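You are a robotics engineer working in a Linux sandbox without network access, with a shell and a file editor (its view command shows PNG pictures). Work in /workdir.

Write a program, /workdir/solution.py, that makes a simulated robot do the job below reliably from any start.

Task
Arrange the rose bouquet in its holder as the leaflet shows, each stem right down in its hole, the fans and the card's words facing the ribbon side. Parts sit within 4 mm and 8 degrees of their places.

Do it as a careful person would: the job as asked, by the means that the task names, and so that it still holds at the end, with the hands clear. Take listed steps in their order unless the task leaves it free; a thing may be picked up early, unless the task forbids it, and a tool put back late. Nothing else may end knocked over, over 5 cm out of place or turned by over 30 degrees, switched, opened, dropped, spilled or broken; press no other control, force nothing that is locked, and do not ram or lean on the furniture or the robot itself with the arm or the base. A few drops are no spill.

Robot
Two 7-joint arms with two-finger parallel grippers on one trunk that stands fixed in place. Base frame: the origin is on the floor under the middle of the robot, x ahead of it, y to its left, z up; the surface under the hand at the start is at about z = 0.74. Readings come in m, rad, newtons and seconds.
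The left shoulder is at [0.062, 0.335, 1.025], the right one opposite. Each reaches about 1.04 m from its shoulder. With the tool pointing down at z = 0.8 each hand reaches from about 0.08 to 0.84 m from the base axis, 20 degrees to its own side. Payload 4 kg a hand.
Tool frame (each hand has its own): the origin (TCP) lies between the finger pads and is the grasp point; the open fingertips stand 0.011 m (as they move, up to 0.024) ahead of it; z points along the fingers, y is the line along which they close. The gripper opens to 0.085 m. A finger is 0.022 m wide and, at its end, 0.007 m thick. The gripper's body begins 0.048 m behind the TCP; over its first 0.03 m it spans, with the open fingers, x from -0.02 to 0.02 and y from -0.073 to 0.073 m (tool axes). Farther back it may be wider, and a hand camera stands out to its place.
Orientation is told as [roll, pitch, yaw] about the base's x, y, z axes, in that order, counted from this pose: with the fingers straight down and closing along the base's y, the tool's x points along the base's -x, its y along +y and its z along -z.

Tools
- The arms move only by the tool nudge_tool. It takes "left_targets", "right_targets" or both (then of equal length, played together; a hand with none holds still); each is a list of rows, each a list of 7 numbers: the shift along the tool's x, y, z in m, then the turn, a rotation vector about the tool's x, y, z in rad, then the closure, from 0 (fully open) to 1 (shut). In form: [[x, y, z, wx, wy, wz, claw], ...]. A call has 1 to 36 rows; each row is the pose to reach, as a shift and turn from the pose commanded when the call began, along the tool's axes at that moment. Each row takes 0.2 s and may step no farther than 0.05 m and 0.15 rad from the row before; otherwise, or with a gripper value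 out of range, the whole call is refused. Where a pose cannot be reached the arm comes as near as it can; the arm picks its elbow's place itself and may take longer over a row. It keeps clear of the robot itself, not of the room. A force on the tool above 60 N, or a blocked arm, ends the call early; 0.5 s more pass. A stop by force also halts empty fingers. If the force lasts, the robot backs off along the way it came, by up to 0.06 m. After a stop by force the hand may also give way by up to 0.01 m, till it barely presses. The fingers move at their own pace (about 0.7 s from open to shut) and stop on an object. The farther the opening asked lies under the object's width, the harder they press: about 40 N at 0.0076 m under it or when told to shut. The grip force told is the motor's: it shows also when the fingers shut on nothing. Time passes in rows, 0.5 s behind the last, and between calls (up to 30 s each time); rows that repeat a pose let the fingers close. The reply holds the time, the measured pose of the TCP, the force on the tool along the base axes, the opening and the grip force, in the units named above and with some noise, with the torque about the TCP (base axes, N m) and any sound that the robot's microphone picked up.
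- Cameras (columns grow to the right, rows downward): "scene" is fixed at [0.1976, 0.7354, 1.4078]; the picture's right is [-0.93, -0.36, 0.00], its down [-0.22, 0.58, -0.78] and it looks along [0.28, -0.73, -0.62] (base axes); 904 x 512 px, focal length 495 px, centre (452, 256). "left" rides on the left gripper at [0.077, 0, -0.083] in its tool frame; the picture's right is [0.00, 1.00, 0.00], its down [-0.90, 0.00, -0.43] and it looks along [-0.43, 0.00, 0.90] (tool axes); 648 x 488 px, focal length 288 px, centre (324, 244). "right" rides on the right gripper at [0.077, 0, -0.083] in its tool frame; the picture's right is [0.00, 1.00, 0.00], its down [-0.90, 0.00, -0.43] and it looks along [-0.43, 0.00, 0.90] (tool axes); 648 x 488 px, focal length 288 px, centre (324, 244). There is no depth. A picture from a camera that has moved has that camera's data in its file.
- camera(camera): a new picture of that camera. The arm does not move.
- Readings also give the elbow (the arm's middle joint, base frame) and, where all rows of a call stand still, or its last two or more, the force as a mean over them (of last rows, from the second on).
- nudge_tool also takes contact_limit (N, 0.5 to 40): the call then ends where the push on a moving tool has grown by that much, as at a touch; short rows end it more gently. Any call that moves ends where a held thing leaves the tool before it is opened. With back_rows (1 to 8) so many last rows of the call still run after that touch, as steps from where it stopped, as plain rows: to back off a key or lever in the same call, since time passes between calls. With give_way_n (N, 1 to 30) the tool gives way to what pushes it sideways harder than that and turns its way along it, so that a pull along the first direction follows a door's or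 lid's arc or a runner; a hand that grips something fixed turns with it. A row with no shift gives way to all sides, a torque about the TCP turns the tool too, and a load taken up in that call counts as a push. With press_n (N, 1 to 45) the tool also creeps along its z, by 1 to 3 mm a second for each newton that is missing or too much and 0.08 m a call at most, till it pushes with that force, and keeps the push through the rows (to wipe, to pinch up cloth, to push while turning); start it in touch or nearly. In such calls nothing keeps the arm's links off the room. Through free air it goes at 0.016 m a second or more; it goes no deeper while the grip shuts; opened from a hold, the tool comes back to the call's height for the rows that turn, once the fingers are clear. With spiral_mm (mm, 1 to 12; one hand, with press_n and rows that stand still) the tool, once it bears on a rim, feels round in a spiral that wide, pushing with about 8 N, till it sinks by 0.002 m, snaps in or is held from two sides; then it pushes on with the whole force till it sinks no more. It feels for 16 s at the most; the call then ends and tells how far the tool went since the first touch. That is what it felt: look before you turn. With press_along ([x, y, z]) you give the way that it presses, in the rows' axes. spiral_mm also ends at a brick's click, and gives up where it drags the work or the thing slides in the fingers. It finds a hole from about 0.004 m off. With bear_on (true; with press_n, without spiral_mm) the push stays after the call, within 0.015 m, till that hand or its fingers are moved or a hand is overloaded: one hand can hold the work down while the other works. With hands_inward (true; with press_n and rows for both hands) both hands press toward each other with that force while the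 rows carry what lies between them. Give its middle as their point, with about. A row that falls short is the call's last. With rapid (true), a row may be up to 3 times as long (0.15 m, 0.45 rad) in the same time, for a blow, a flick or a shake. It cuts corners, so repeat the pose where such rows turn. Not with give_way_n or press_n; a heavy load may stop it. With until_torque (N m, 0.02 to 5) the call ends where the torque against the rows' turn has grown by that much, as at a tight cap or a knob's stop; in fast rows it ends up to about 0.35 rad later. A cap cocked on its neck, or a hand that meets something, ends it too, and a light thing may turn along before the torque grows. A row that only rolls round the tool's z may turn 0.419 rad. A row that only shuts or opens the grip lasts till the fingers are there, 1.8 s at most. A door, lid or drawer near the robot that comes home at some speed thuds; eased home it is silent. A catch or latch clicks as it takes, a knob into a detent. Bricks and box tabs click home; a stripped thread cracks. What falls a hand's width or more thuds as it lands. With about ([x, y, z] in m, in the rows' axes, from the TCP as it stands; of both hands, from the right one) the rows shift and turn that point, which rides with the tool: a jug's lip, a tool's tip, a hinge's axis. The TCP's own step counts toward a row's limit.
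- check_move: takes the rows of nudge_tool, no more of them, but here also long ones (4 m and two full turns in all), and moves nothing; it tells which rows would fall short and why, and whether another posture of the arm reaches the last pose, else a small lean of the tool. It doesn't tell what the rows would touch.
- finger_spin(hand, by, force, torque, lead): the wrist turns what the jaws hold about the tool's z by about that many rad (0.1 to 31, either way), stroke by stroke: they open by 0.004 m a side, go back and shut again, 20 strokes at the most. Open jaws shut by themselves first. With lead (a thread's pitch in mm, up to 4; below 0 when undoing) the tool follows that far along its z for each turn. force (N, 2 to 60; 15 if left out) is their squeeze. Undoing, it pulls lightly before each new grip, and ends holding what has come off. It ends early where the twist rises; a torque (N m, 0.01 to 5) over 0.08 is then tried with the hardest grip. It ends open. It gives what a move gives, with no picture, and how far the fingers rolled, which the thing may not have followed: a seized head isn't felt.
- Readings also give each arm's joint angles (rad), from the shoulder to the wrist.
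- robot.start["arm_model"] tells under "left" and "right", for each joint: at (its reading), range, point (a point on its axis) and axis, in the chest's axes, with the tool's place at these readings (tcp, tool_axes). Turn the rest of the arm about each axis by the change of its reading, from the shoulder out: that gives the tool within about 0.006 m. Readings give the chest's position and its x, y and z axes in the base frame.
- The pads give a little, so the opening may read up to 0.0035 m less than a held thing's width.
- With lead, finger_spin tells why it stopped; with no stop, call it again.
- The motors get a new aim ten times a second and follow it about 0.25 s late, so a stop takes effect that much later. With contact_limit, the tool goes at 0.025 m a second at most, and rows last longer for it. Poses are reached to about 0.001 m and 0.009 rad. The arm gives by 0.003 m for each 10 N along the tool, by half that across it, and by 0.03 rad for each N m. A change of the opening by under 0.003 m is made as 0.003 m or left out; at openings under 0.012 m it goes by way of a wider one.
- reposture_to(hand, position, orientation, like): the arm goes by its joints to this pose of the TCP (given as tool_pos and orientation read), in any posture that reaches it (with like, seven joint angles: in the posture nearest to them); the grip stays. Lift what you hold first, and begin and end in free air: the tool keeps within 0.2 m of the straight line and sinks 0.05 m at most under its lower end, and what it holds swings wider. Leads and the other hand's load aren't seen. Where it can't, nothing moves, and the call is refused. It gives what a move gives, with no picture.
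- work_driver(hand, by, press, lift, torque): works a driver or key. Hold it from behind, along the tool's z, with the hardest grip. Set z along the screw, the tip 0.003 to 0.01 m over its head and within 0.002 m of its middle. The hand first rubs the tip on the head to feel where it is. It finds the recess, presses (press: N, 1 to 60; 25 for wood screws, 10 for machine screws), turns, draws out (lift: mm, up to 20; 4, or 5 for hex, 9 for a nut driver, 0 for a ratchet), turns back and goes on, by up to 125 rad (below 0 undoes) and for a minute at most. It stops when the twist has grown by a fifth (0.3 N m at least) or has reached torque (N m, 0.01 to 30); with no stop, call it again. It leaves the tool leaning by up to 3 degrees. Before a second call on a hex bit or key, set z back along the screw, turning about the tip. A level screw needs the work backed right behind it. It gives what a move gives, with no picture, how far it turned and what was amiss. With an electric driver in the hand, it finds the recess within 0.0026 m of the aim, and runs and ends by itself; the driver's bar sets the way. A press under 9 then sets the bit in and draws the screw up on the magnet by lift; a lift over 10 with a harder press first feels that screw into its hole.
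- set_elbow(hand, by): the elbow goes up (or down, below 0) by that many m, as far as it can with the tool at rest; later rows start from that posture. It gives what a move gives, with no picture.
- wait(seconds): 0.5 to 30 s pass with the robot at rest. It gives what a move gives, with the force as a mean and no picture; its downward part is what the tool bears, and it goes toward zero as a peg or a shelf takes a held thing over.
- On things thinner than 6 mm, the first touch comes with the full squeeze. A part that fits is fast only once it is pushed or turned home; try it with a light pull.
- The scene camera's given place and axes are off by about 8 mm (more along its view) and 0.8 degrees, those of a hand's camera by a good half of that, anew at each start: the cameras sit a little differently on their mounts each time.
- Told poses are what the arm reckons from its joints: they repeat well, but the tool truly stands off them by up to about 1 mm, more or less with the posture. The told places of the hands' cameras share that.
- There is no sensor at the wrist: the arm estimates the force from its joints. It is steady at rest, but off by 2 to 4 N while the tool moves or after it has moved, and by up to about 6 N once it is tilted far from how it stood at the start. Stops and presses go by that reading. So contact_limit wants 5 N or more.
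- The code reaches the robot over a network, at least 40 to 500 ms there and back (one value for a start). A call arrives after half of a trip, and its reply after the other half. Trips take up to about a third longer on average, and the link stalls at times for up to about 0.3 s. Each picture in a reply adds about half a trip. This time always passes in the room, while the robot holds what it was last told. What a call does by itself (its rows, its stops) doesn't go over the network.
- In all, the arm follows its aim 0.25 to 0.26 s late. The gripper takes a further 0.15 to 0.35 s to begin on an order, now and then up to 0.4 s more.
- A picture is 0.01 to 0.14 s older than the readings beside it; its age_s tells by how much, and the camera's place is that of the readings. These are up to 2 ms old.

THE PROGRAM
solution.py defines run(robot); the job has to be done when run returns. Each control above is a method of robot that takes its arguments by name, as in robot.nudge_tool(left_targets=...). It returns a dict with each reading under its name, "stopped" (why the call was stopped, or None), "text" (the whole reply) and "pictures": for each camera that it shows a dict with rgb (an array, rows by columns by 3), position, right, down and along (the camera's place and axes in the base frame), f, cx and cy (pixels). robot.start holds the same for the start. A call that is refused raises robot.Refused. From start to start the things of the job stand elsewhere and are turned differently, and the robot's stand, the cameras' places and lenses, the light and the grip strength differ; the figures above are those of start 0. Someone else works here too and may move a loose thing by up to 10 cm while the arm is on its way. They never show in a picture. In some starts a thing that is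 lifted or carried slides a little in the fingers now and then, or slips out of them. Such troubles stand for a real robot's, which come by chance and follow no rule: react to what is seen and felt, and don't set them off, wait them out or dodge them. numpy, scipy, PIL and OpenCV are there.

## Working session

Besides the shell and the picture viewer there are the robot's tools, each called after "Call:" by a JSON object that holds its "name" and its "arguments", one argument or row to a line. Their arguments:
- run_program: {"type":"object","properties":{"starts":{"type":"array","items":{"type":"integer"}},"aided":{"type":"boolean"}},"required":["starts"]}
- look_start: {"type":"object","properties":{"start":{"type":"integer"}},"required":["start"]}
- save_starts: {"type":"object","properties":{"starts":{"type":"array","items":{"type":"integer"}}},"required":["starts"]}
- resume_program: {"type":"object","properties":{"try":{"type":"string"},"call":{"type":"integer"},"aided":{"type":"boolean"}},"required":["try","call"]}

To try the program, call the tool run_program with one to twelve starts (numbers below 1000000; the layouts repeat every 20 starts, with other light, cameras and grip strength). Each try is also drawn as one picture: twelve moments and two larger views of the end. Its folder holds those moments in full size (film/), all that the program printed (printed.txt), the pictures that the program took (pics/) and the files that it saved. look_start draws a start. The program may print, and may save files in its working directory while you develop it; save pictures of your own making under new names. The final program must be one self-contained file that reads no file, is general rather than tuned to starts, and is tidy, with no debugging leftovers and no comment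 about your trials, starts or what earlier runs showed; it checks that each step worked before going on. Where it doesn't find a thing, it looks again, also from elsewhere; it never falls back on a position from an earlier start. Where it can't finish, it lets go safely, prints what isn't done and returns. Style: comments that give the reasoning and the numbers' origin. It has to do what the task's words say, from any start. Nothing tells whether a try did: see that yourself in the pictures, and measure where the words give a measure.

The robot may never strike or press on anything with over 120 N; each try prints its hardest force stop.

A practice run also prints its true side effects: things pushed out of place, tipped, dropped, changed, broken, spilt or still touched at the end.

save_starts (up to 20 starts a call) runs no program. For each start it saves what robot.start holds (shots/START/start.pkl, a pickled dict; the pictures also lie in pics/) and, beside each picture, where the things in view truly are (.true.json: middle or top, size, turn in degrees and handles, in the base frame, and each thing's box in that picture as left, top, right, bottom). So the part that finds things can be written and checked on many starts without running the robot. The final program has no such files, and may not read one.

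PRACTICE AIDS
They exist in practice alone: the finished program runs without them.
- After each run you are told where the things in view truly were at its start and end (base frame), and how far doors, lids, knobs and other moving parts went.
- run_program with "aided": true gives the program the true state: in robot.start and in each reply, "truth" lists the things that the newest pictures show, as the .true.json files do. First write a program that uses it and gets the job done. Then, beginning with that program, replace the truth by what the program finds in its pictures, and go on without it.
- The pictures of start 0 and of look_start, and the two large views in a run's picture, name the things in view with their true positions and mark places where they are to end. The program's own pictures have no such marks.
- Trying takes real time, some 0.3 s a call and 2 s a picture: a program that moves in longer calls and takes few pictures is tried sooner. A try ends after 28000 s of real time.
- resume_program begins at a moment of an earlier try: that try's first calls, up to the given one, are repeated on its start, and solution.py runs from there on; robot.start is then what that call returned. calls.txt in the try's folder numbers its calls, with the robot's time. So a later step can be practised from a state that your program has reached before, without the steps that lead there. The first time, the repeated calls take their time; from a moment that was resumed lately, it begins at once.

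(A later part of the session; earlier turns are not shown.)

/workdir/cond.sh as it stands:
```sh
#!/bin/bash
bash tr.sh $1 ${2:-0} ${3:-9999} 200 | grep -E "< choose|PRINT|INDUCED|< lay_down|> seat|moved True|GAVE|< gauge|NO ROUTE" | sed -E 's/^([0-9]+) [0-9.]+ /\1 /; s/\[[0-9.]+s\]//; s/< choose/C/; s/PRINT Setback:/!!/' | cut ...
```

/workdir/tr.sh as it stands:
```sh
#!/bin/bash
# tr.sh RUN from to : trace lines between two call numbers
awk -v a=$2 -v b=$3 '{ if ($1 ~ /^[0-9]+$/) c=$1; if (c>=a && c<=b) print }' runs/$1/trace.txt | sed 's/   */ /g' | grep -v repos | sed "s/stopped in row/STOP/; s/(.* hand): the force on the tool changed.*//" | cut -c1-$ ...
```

```bash
cd /workdir && bash tr.sh 027_start142 609 627 140 | grep -v moved; bash cond.sh 027_start143 0 810 130| head -30; echo; bash cond.sh 027_start145 800 2800 130
```

```text
 609 960.6 > take_stock pics [600, 603, 606, 609]
 609 960.6 < take_stock 17 loose
 fan@[0.747 0.215 0.745] t92 s0.93 [0.1s]
 609 960.6 > choose 2
 609 960.6 < choose left fan@[0.747 0.215 0.745] t92 s0.93 slant 0 w0.0047 cost 4.2 -> LAY [3.5s]
 609 960.6 > pick fan [0.6885 0.2421 0.7671]
 610 966.5 l nudge [0.7135 0.1912 0.9 ] F [ 1.3 -1.6 1.5] w16.0 g0 
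 616 973.5 < still_there True 0.71 fan@[0.747 0.215 0.745] t92 s0.93 [0.1s]
 617 976.9 l nudge 6.0 [0.69 0.2418 0.7787] F [ 2.4 -3.2 2. ] w16.0 g0 
 618 979.1 l nudge 6.0 [0.6886 0.2422 0.7672] F [ 1.8 -2.1 2.8] w16.0 g0 
 620 981.8 l nudge [0.6881 0.2422 0.7676] F [ 2.1 -2.7 1.1] w0.0 g23 
 621 982.9 l wait [0.6881 0.2422 0.7675] F [ 1.9 -2.5 1. ] w0.0 g22 
 622 984.0 l wait [0.6881 0.2422 0.7676] F [ 1.8 -2.5 1.1] w0.0 g22 
 623 985.1 l wait [0.6881 0.2422 0.7676] F [ 2.1 -2.4 1.1] w0.0 g23 
 624 986.2 l wait [0.6881 0.2422 0.7676] F [ 2.1 -2.4 1. ] w0.0 g23 
 625 987.9 l nudge [0.6881 0.2422 0.7676] F [ 2.2 -2.5 0.8] w16.0 g0 
 626 990.1 ! SETBACK pick the fingers shut to 0 mm on the fan
 626 990.1 PRINT Setback: the fingers shut to 0 mm on the fan
 626 990.1 > look_closely left fan@[0.747 0.215 0.745] t92 s0.00
 79 88.5 C left fan@[0.656 0.318 0.846] t2 s0.86 slant 0 w0.004 cost 0.4 -> fan in socket 2 
 100 144.8 C left fan@[0.656 0.316 0.846] t2 s0.88 slant 0 w0.004 cost 0.4 -> fan in socket 2 
 129 195.0 < gauge_stem tip [0.2 0.3 0.6] tilt [-1.1 -0.1] fan@[0.598 0.288 1.029] t1 s0.00 err[-0.3 0.1 0.6] tt1 
 129 195.0 INDUCED DROP [0.5993 0.2886 1.0931] edge 0.36
 135 204.7 !! the fan is no longer in the left hand
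 339 424.2 C left fan@[0.696 0.21 0.846] t4 s0.81 slant 0 w0.004 cost 0.4 -> fan in socket 2 
 360 460.3 C left fan@[0.697 0.209 0.846] t4 s0.87 slant 0 w0.004 cost 0.4 -> fan in socket 2 
 387 508.9 < gauge_stem tip [ 1.9 -0. -0.5] tilt [-2. 0.1] fan@[0.657 0.237 1.028] t2 s0.00 
 387 508.9 INDUCED DROP [0.6585 0.2371 1.0934] edge 0.36
 393 518.8 !! the fan is no longer in the left hand
 612 778.1 C left fan@[0.738 0.183 0.763] t87 s0.97 DRAG [-0.0185 0.0077 0. ] cost 8.8 -> LAY 
 624 806.1 C left fan@[0.74 0.183 0.763] t87 s0.92 DRAG [-0.0185 0.0077 0. ] cost 8.3 -> LAY 
 650 847.8 C right fan@[0.734 0.184 0.77 ] t96 s0.91 DRAG [-0.0185 0.0077 0. ] cost 11.1 -> LAY 
 656 866.6 C right fan@[0.733 0.184 0.773] t96 s0.86 DRAG [-0.0077 0.0185 0. ] cost 10.5 -> LAY 
 684 914.0 C right fan@[0.728 0.195 0.774] t98 s0.92 slant 0 w0.0047 cost 4.8 -> part in the rack 
 702 942.7 C right fan@[0.729 0.195 0.776] t98 s0.86 slant 0 w0.0047 cost 5.1 -> part in the rack 
 717 971.1 > seat part in the rack goal [ 0.4527 -0.355 0.748 ]
 735 1010.2 C right fan@[ 0.453 -0.355 0.845] t0 s1.00 slant 0 w0.004 cost 0.4 -> fan in socket 1 
 762 1051.6 C right fan@[ 0.457 -0.348 0.845] t5 s0.85 slant 0 w0.004 cost 0.4 -> fan in socket 1 
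 791 1102.0 < gauge_stem tip [ 4.9 0. -1.1] tilt [-2.7 0.1] fan@[ 0.588 -0.361 1.027] t2 s0.00 
 791 1102.0 > seat fan in socket 1 goal [ 0.6169 -0.0691 0.775 ]
 808 1136.8 C None 
 808 1136.8 !! no part for the fan in socket 2 is to be seen

 802 1266.4 C left fan@[0.617 0.344 0.746] t90 s0.85 err[-0.4 3.7 -0.9] tt93 DRAG [0.0727 0.1755 0. ] cost 7.3 -> LAY 
 825 1310.5 < moved fans' stand moved True 0.50 0.68 [1.9314 5.5765] pics [816, 819, 822, 825] 
 825 1310.5 C left fan@[0.664 0.407 0.746] t92 s0.62 err[-0.7 2.2 -1.1] tt93 slant 0 w0.0047 cost 4.8 -> LAY 
 847 1360.8 < lay_down fan@[0.718 0.558 0.743] t90 s1.00 err[ 52.9 152.5 -4. ] tt93 
 847 1360.8 C left fan@[0.718 0.558 0.743] t90 s1.00 err[ 52.9 152.5 -4. ] tt93 slant 0 w0.0047 cost 6.8 -> LAY 
 859 1374.0 C left fan@[0.719 0.556 0.744] t90 s0.92 err[ 2.5 -1.8 0.3] tt91 slant 0 w0.0047 cost 6.4 -> LAY 
 879 1421.1 < lay_down fan@[0.696 0.627 0.743] t90 s1.00 err[-21.2 68.6 -1. ] tt91 
 879 1421.1 C left fan@[0.696 0.627 0.743] t90 s1.00 err[-21.2 68.6 -1. ] tt91 slant 0 w0.0047 cost 9.3 -> LAY 
 891 1435.5 C left fan@[0.696 0.627 0.744] t90 s0.90 err[0.3 3. 0. ] tt91 slant 0 w0.0047 cost 9.1 -> LAY 
 911 1477.7 < lay_down fan@[0.696 0.657 0.743] t90 s1.00 err[ 0.1 32.5 -1. ] tt91 
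 911 1477.7 C left fan@[0.696 0.657 0.743] t90 s1.00 err[ 0.1 32.5 -1. ] tt91 slant 0 w0.0047 cost 12.0 -> LAY 
 923 1495.4 C left fan@[0.696 0.657 0.744] t90 s0.90 err[0.1 2.8 0.3] tt91 slant 0 w0.0047 cost 11.4 -> LAY 
 943 1540.2 < lay_down fan@[0.696 0.627 0.743] t90 s1.00 err[-0.2 2.6 -1. ] tt91 
 943 1540.2 C left fan@[0.696 0.627 0.743] t90 s1.00 err[-0.2 2.6 -1. ] tt91 slant 0 w0.0047 cost 14.3 -> LAY 
 955 1554.2 C left fan@[0.697 0.627 0.744] t90 s0.90 err[0.1 2.5 0.1] tt91 slant 0 w0.0047 cost 14.0 -> LAY 
 975 1594.5 < lay_down fan@[0.696 0.657 0.743] t90 s1.00 err[ 0.1 2.5 -1. ] tt91 
 975 1594.5 C left fan@[0.696 0.657 0.743] t90 s1.00 err[ 0.1 2.5 -1. ] tt91 slant 0 w0.0047 cost 17.0 -> LAY 
 990 1616.6 C left fan@[0.696 0.656 0.744] t90 s0.90 err[0.4 2.9 0.1] tt91 slant 0 w0.0047 cost 16.5 -> LAY 
1013 < lay_down fan@[0.696 0.627 0.743] t90 s1.00 err[-1.2 2.6 -1. ] tt91 
1013 C left fan@[0.696 0.627 0.743] t90 s1.00 err[-1.2 2.6 -1. ] tt91 slant 0 w0.0047 cost 19.3 -> LAY 
1025 C left fan@[0.696 0.627 0.744] t90 s0.90 err[ 0.5 3.2 -0.1] tt91 slant 0 w0.0047 cost 19.1 -> LAY 
1045 < lay_down fan@[0.696 0.657 0.743] t90 s1.00 err[ 0.1 3.5 -1. ] tt91 
1045 C left fan@[0.696 0.657 0.743] t90 s1.00 err[ 0.1 3.5 -1. ] tt91 slant 0 w0.0047 cost 22.0 -> LAY 
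1060 C left fan@[0.697 0.657 0.744] t91 s0.90 err[-0. 2.4 0.4] tt91 slant 0 w0.0047 cost 21.3 -> LAY 
1080 < lay_down fan@[0.696 0.627 0.743] t90 s1.00 err[ 0.8 2.6 -1. ] tt91 
1080 C left fan@[0.696 0.627 0.743] t90 s1.00 err[ 0.8 2.6 -1. ] tt91 slant 0 w0.0047 cost 24.3 -> LAY 
1095 C left fan@[0.696 0.627 0.744] t90 s0.90 err[0.4 2.9 0. ] tt91 slant 0 w0.0047 cost 24.1 -> LAY 
1115 < lay_down fan@[0.696 0.657 0.743] t90 s1.00 err[-0.9 1.5 -1. ] tt91 
1115 C left fan@[0.696 0.657 0.743] t90 s1.00 err[-0.9 1.5 -1. ] tt91 slant 0 w0.0047 cost 27.0 -> LAY 
1130 C left fan@[0.696 0.658 0.744] t90 s0.90 err[0.7 2.7 0.4] tt91 slant 0 w0.0047 cost 26.4 -> LAY 
1150 < lay_down fan@[0.696 0.627 0.743] t90 s1.00 err[-0.2 2.6 -1. ] tt91 
1150 C left fan@[0.696 0.627 0.743] t90 s1.00 err[-0.2 2.6 -1. ] tt91 slant 0 w0.0047 cost 29.3 -> LAY 
1165 C left fan@[0.696 0.627 0.744] t90 s0.90 err[ 0.1 3.2 -0.2] tt91 slant 0 w0.0047 cost 29.0 -> LAY 
1184 !! the left arm was stopped on its way: STOP 13 (left hand): the held thing left the tool; the commanded pose is now the meas
1266 < moved fans' stand moved True 0.65 0.85 [-4.1488 -6.3929] pics [1194, 1197, 1200, 1203, 1206, 1209, 1215, 1218, 1224, 1227, 
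1266 C left fan@[0.768 0.617 0.744] t91 s0.82 err[1.3 1.2 0.4] tt91 slant 180 w0.0047 cost 3.5 -> LAY 
1278 C left fan@[0.765 0.617 0.744] t90 s0.93 err[-1.8 1.3 -0.4] tt91 slant 180 w0.0047 cost 4.0 -> LAY 
1295 !! the left arm was stopped on its way: STOP 9 (left hand): the held thing left the tool; the commanded pose is now the measu
1365 C left fan@[0.774 0.633 0.747] t92 s0.76 err[-0.4 -0.5 2.6] tt91 slant 180 w0.0047 cost 3.2 -> LAY 
1377 C left fan@[0.772 0.634 0.744] t91 s0.93 err[-2. 1. 0.3] tt91 slant 180 w0.0047 cost 3.5 -> LAY 
1395 < lay_down fan@[0.693 0.591 0.743] t90 s1.00 err[-81.5 -42.3 -1. ] tt91 
1395 C left fan@[0.693 0.591 0.743] t90 s1.00 err[-81.5 -42.3 -1. ] tt91 slant 0 w0.0047 cost 7.5 -> part in the fans' stand 
1419 C left fan@[0.694 0.59 0.745] t90 s0.91 slant 0 w0.0047 cost 6.2 -> LAY 
1437 < lay_down fan@[0.354 0.67 0.743] t90 s1.00 
1437 C left fan@[0.354 0.67 0.743] t90 s1.00 slant 0 w0.0047 cost 9.4 -> LAY 
1452 < moved fans' stand moved True -0.03 0.46 [-88.5816 21.0372] pics [1440, 1443, 1446, 1452] 
1452 C left fan@[0.355 0.671 0.744] t90 s0.91 slant 0 w0.0047 cost 9.4 -> LAY 
1470 < lay_down fan@[0.354 0.67 0.743] t90 s1.00 
1470 C left fan@[0.354 0.67 0.743] t90 s1.00 slant 0 w0.0047 cost 12.0 -> LAY 
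1486 C left fan@[0.355 0.671 0.744] t90 s0.90 slant 0 w0.0047 cost 11.9 -> LAY 
1504 < lay_down fan@[0.354 0.67 0.743] t90 s1.00 
1504 C left fan@[0.354 0.67 0.743] t90 s1.00 slant 0 w0.0047 cost 14.5 -> LAY 
1520 C left fan@[0.355 0.671 0.744] t90 s0.90 slant 0 w0.0047 cost 14.4 -> LAY 
1538 < lay_down fan@[0.354 0.67 0.743] t90 s1.00 
1538 C left fan@[0.354 0.67 0.743] t90 s1.00 slant 0 w0.0047 cost 17.0 -> LAY 
1557 C left fan@[0.355 0.671 0.744] t90 s0.90 slant 0 w0.0047 cost 16.8 -> LAY 
1575 < lay_down fan@[0.354 0.67 0.743] t90 s1.00 
1575 C left fan@[0.354 0.67 0.743] t90 s1.00 slant 0 w0.0047 cost 19.5 -> LAY 
1592 C left fan@[0.355 0.67 0.744] t90 s0.90 slant 0 w0.0047 cost 19.2 -> LAY 
1610 < lay_down fan@[0.354 0.67 0.743] t90 s1.00 
1610 C left fan@[0.354 0.67 0.743] t90 s1.00 slant 0 w0.0047 cost 22.0 -> LAY 
1629 C left fan@[0.355 0.671 0.744] t90 s0.90 slant 0 w0.0047 cost 21.9 -> LAY 
1647 < lay_down fan@[0.354 0.67 0.743] t90 s1.00 
1647 C left fan@[0.354 0.67 0.743] t90 s1.00 slant 0 w0.0047 cost 24.5 -> LAY 
1664 C left fan@[0.355 0.67 0.744] t90 s0.90 slant 0 w0.0047 cost 24.4 -> LAY 
1682 < lay_down fan@[0.354 0.67 0.743] t90 s1.00 
1682 C left fan@[0.354 0.67 0.743] t90 s1.00 slant 0 w0.0047 cost 27.0 -> LAY 
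1701 C left fan@[0.354 0.67 0.744] t89 s0.90 slant 0 w0.0047 cost 26.9 -> LAY 
1717 !! the fan is no longer in the left hand
1793 < moved fans' stand moved True -0.16 0.86 [ 91.5395 -21.3074] pics [1724, 1727, 1730, 1733, 1736, 1739, 1745, 1748, 1751, 175
1793 C left fan@[0.322 0.662 0.758] t74 s0.75 DRAG [0.1201 0.0497 0. ] cost 6.0 -> LAY 
1811 < moved fans' stand moved True 0.07 0.52 [-5.4792 7.4947] pics [1799, 1802, 1805, 1811] 
1811 C left fan@[0.29 0.683 0.76 ] t72 s0.71 DRAG [0.1201 0.0497 0. ] cost 6.0 -> LAY 
1834 C left fan@[0.462 0.715 0.745] t90 s0.88 slant 0 w0.0047 cost 3.8 -> LAY 
1852 < lay_down fan@[0.354 0.67 0.743] t90 s1.00 
1852 C left fan@[0.354 0.67 0.743] t90 s1.00 slant 0 w0.0047 cost 6.9 -> LAY 
1869 C left fan@[0.355 0.67 0.744] t90 s0.90 slant 0 w0.0047 cost 6.6 -> LAY 
1887 < lay_down fan@[0.354 0.67 0.743] t90 s1.00 
1887 C left fan@[0.354 0.67 0.743] t90 s1.00 slant 0 w0.0047 cost 9.4 -> LAY 
1902 C left fan@[0.355 0.669 0.744] t90 s0.91 slant 0 w0.0047 cost 9.1 -> LAY 
1920 < lay_down fan@[0.354 0.67 0.743] t90 s1.00 
1920 C left fan@[0.354 0.67 0.743] t90 s1.00 slant 0 w0.0047 cost 11.9 -> LAY 
1937 C left fan@[0.355 0.67 0.744] t90 s0.90 slant 0 w0.0047 cost 11.7 -> LAY 
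1955 < lay_down fan@[0.354 0.67 0.743] t90 s1.00 
1955 C left fan@[0.354 0.67 0.743] t90 s1.00 slant 0 w0.0047 cost 14.4 -> LAY 
1970 C left fan@[0.355 0.671 0.744] t90 s0.90 slant 0 w0.0047 cost 14.3 -> LAY 
1988 < lay_down fan@[0.354 0.67 0.743] t90 s1.00 
1988 C left fan@[0.354 0.67 0.743] t90 s1.00 slant 0 w0.0047 cost 16.9 -> LAY 
2005 C left fan@[0.355 0.67 0.744] t90 s0.90 slant 0 w0.0047 cost 16.8 -> LAY 
2023 < lay_down fan@[0.354 0.67 0.743] t90 s1.00 
2023 C left fan@[0.354 0.67 0.743] t90 s1.00 slant 0 w0.0047 cost 19.4 -> LAY 
2042 C left fan@[0.355 0.671 0.744] t90 s0.90 slant 0 w0.0047 cost 19.3 -> LAY 
2060 < lay_down fan@[0.354 0.67 0.743] t90 s1.00 
2060 C left fan@[0.354 0.67 0.743] t90 s1.00 slant 0 w0.0047 cost 21.9 -> LAY 
2077 C left fan@[0.355 0.67 0.744] t90 s0.90 slant 0 w0.0047 cost 21.8 -> LAY 
2095 < lay_down fan@[0.354 0.67 0.743] t90 s1.00 
2095 C left fan@[0.354 0.67 0.743] t90 s1.00 slant 0 w0.0047 cost 24.4 -> LAY 
2110 C left fan@[0.354 0.67 0.744] t90 s0.91 slant 0 w0.0047 cost 24.4 -> LAY 
2128 < lay_down fan@[0.354 0.67 0.743] t90 s1.00 
2128 C left fan@[0.354 0.67 0.743] t90 s1.00 slant 0 w0.0047 cost 26.9 -> LAY 
2145 C left fan@[0.355 0.671 0.744] t90 s0.90 slant 0 w0.0047 cost 26.9 -> LAY 
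2163 < lay_down fan@[0.354 0.67 0.743] t90 s1.00 
2163 C left fan@[0.354 0.67 0.743] t90 s1.00 slant 0 w0.0047 cost 29.4 -> LAY 
2178 C left fan@[0.354 0.671 0.744] t89 s0.91 slant 0 w0.0047 cost 29.4 -> LAY 
2196 < lay_down fan@[0.354 0.67 0.743] t90 s1.00 
2196 C left fan@[0.354 0.67 0.743] t90 s1.00 slant 0 w0.0047 cost 31.9 -> LAY 
2213 C left fan@[0.355 0.67 0.744] t90 s0.90 slant 0 w0.0047 cost 31.8 -> LAY 
2231 < lay_down fan@[0.354 0.67 0.743] t90 s1.00 
2231 C left fan@[0.354 0.67 0.743] t90 s1.00 slant 0 w0.0047 cost 34.4 -> LAY 
2250 C left fan@[0.355 0.67 0.744] t90 s0.90 slant 0 w0.0047 cost 34.3 -> LAY 
2268 < lay_down fan@[0.354 0.67 0.743] t90 s1.00 
2268 C left fan@[0.354 0.67 0.743] t90 s1.00 slant 0 w0.0047 cost 36.9 -> LAY 
2285 C left fan@[0.354 0.672 0.744] t89 s0.90 slant 0 w0.0047 cost 37.0 -> LAY 
2303 < lay_down fan@[0.354 0.67 0.743] t90 s1.00 
2303 C left fan@[0.354 0.67 0.743] t90 s1.00 slant 0 w0.0047 cost 39.4 -> LAY 
2318 C left fan@[0.354 0.671 0.744] t89 s0.90 slant 0 w0.0047 cost 39.4 -> LAY 
2336 < lay_down fan@[0.354 0.67 0.743] t90 s1.00 
2336 C left fan@[0.354 0.67 0.743] t90 s1.00 slant 0 w0.0047 cost 41.9 -> LAY 
2353 C left fan@[0.355 0.671 0.744] t90 s0.90 slant 0 w0.0047 cost 41.8 -> LAY 
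2371 < lay_down fan@[0.354 0.67 0.743] t90 s1.00 
2371 C left fan@[0.354 0.67 0.743] t90 s1.00 slant 0 w0.0047 cost 44.4 -> LAY 
2386 C left fan@[0.354 0.67 0.744] t90 s0.91 slant 0 w0.0047 cost 44.3 -> LAY 
2404 < lay_down fan@[0.354 0.67 0.743] t90 s1.00 
2404 C left fan@[0.354 0.67 0.743] t90 s1.00 slant 0 w0.0047 cost 46.9 -> LAY 
2421 C left fan@[0.356 0.671 0.744] t90 s0.90 slant 0 w0.0047 cost 46.8 -> LAY 
2439 < lay_down fan@[0.354 0.67 0.743] t90 s1.00 
2439 C left fan@[0.354 0.67 0.743] t90 s1.00 slant 0 w0.0047 cost 49.4 -> LAY 
2454 C left fan@[0.354 0.671 0.744] t90 s0.90 slant 0 w0.0047 cost 49.3 -> LAY 
2472 < lay_down fan@[0.354 0.67 0.743] t90 s1.00 
2472 C left fan@[0.354 0.67 0.743] t90 s1.00 slant 0 w0.0047 cost 51.9 -> LAY 
2489 C left fan@[0.355 0.67 0.744] t90 s0.90 slant 0 w0.0047 cost 51.7 -> LAY 
2505 !! the fan is no longer in the left hand
2581 < moved fans' stand moved True 0.47 0.87 [ 4.9237 -7.9826] pics [2512, 2515, 2518, 2521, 2524, 2527, 2530, 2533, 2539, 2542, 
2718 C None 
2718 !! no part for the fan in socket 2 is to be seen
```

```bash
cd /workdir && wc -l src/*.py && cat src/j_job.py
```

```text
   160 src/a_base.py
   107 src/b_view.py
   309 src/c_arm.py
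   357 src/d_things.py
   560 src/e_survey.py
   258 src/f_scene.py
   116 src/g_cell.py
   360 src/h_plan.py
   155 src/i_hands.py
   195 src/j_job.py
  2577 total


# ----------------------------------------------------------------------------------------------
# The job
# ----------------------------------------------------------------------------------------------

MOST_STEPS = 160       # the job takes 36 if each part can go straight to its slot
MOST_SETBACKS = 40
MOST_SURVEYS = 24
MOST_ATTEMPTS = 4      # at a slot, with one grip
FAULTS = Setback, LookupError, ValueError, cv2.error      # the last three from a fit that has nothing to go by
# Where the right and the left camera aim in a survey: first at the middles of the table's halves,
# then, while something is missing, toward its near, far and left parts.
SURVEY_AIMS = [[(0.49, -0.28), (0.46, 0.24)], [(0.40, -0.12), (0.44, 0.46)], [(0.58, -0.36), (0.56, 0.10)]]


@dataclass
class Errand:
    """What is to become of the part in the hand."""
    slot: Slot
    origin: np.ndarray
    attempts: int = 0


class Job:
    def __init__(self, robot):
        self.cell = Cell(robot)
        self.scene, self.planner = self.cell.scene, Planner(self.cell)
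        self.hands = Hands(self.cell, self.planner)
        self.arms = self.cell.right, self.cell.left
        self.surveys = 0
        self.survey_due = True
        self.errand = None
        self.measured = None       # the arm that has measured the holder or a board since it was last touched, and which

    def loaded(self):
        return next((arm for arm in self.arms if arm.load), None)

    def survey_table(self):
        """Pictures of the whole table, from other sides each time, until all parts are accounted for."""
        for aims in SURVEY_AIMS:
            views, phase = [], 0.2 + 0.4 * self.surveys
            self.surveys += 1
            for arm, aim in zip(self.arms, aims):
                views += self.cell.look(arm, overview(np.r_[aim, TABLE + 0.04], phase))
                if not self.scene.holder:
                    calibrate(arm, [view for view in views if view.arm is arm])
                    balance(arm, [view for view in views if view.arm is arm])
            self.scene.find_furniture(views)
            self.scene.take_stock(self.scene.survey(views), list(self.scene.loose))
            if not self.scene.missing():
                break
        self.survey_due, self.measured = False, None

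    def inspect(self, arm, slot, slope=73 * DEG, count=3):
        """Measures a slot with the camera of the arm that will fill it, and checks what is in the holder."""
        base = self.scene.base(slot)
        for _ in range(3):
            target = carry(base.place, slot.mouth * (1 if slot.board else [0.6, 0.5, 1]))
            survey = Survey(self.cell.look(arm, self.cell.round_about(arm, target, slope, 0.24, count)))
            if not self.scene.follow(survey, base):
                break
        self.measured = arm, base
        if slot.board:
            self.scene.put(base, survey.by_empty_holes(base))
            return
        seen = self.scene.measure_holes(survey)
        for filled in self.scene.slots:
            if filled.part and self.scene.check_slot(survey, filled, seen) is False:
                self.scene.loose.append(replace(filled.part, score=0))
                filled.part = None
                raise Surprise(f"the {filled.name} is not to be seen in its place")

    def look_closely(self, arm, part):
        """Returns the parts that this look has found, or found again."""
        count, slope = (3, 62 * DEG) if part.standing else (4, 60 * DEG)
        target = part.middle if part.standing else carry(part.place, part.kind.middle * 0.7)
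        views = self.cell.look(arm, self.cell.round_about(arm, target, slope, 0.25, count))
        survey = self.scene.survey(views)
        for board in self.scene.boards:
            self.scene.follow(survey, board)
        near = [other for other in self.scene.loose if length(other.middle - part.middle) < 0.12]
        self.scene.take_stock(survey, near, {other.kind for other in near})
        return [other for other in self.scene.loose if other.certain and length(other.middle - part.middle) < 0.12]

    def next_plan(self):
        """A plan whose part, and whose slot, the acting arm has just seen for itself; None if all slots are filled."""
        seen, plan = {}, None
        for _ in range(10):
            slots = self.scene.next_slots()
            if not slots:
                return None
            parts = [part for part in self.scene.loose if any(slot.kind is part.kind for slot in slots)]
            doubted = next((part for part in parts if not part.certain and part not in seen), None)
            if doubted:
                arm = self.planner.nearer_first(doubted.middle)[0]
                seen |= {doubted: None} | dict.fromkeys(self.look_closely(arm, doubted), arm)
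                continue
            parts = [part for part in parts if part.certain]
            # The arm that has looked keeps the task, unless its look has shown that to be much harder.
            again = plan and self.planner.choose([part for part in parts if seen.get(part) is plan.arm] or parts, slots, [plan.arm])
            plan = again if again and again.cost < plan.cost + 1.5 else self.planner.choose(parts, slots)
            if not plan:
                raise Surprise(f"no part for the {slots[0].name} " + ("can be gripped" if parts else "is to be seen"))
            if plan.slot and self.measured != (plan.arm, self.scene.base(plan.slot)):
                self.inspect(plan.arm, plan.slot)
            elif seen.get(plan.part) is plan.arm:
                return plan
            seen |= dict.fromkeys(self.look_closely(plan.arm, plan.part), plan.arm)
        raise Surprise("the parts don't look the same from one look to the next")

    def take_next(self):
        plan = self.next_plan()
        if plan and plan.grip:
            self.errand = Errand(plan.slot, plan.part.middle)
            self.hands.pick(plan)
        elif plan:
            self.hands.drag(plan)

    def deliver(self, arm):
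        """Brings the load to its slot. If that keeps failing it is put aside, to be gripped anew."""
        errand = self.errand
        self.hands.check_load(arm)
        if errand.slot and errand.attempts >= MOST_ATTEMPTS:
            holes = [] if errand.slot.board else self.planner.parking(arm.load)
            errand.slot, errand.attempts = next((hole for hole in holes if self.planner.seat(arm, hole)), None), 0
        errand.attempts += 1
        slot = errand.slot
        if not slot:
            part = self.hands.lay_down(arm, errand.origin)
        else:
            if self.measured != (arm, self.scene.base(slot)):
                self.inspect(arm, slot)
            if not slot.depth:
                self.hands.gauge_strip(arm)
            elif arm.grip.final or arm.grip.width > STEM:
                self.hands.gauge_stem(arm, 0.04 * (errand.attempts - 1))
            visit = self.planner.seat(arm, slot)
            if not visit:
                errand.attempts = MOST_ATTEMPTS
                raise Setback(f"the {slot.name} can't be set in as it is held")
            self.measured = None
            part = self.hands.seat(arm, slot, visit)
        if slot in self.scene.slots:
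            slot.part = part
        else:
            self.scene.loose.append(replace(part, laid=part.laid + 1))

    def step(self):
        """Does the next thing that is due. Returns False once a last look has found all parts in their slots."""
        if self.loaded():
            self.deliver(self.loaded())
        elif self.survey_due:
            if not self.surveys:
                self.cell.unfold()
            self.survey_table()
        elif self.scene.open_slots():
            self.take_next()
        else:
            self.inspect(self.planner.nearer_first(self.scene.holder.middle)[0], self.scene.slots[1], 58 * DEG, 4)
            return False
        return True

    def take_note(self, fault):
        print(f"Setback: {fault}")
        self.survey_due |= type(fault) is not Setback
        if self.loaded() and not self.loaded().holds_something():
            self.loaded().load, self.survey_due = None, True

    def finish(self):
        """Puts down what is still held, draws both arms back and tells what is left."""
        for arm in self.arms:
            try:
                if arm.load:
                    self.scene.loose.append(self.hands.lay_down(arm, self.errand.origin))
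                self.cell.rest(arm)
            except FAULTS as fault:
                self.take_note(fault)
        for slot in self.scene.open_slots():
            print(f"Not done: the {slot.name}")

    def do(self):
        setbacks = 0
        for _ in range(MOST_STEPS):
            try:
                if setbacks >= MOST_SETBACKS or self.surveys > MOST_SURVEYS or not self.step():
                    break
            except FAULTS as fault:
                setbacks += 1
                self.take_note(fault)
        self.finish()


def run(robot):
    Job(robot).do()
```

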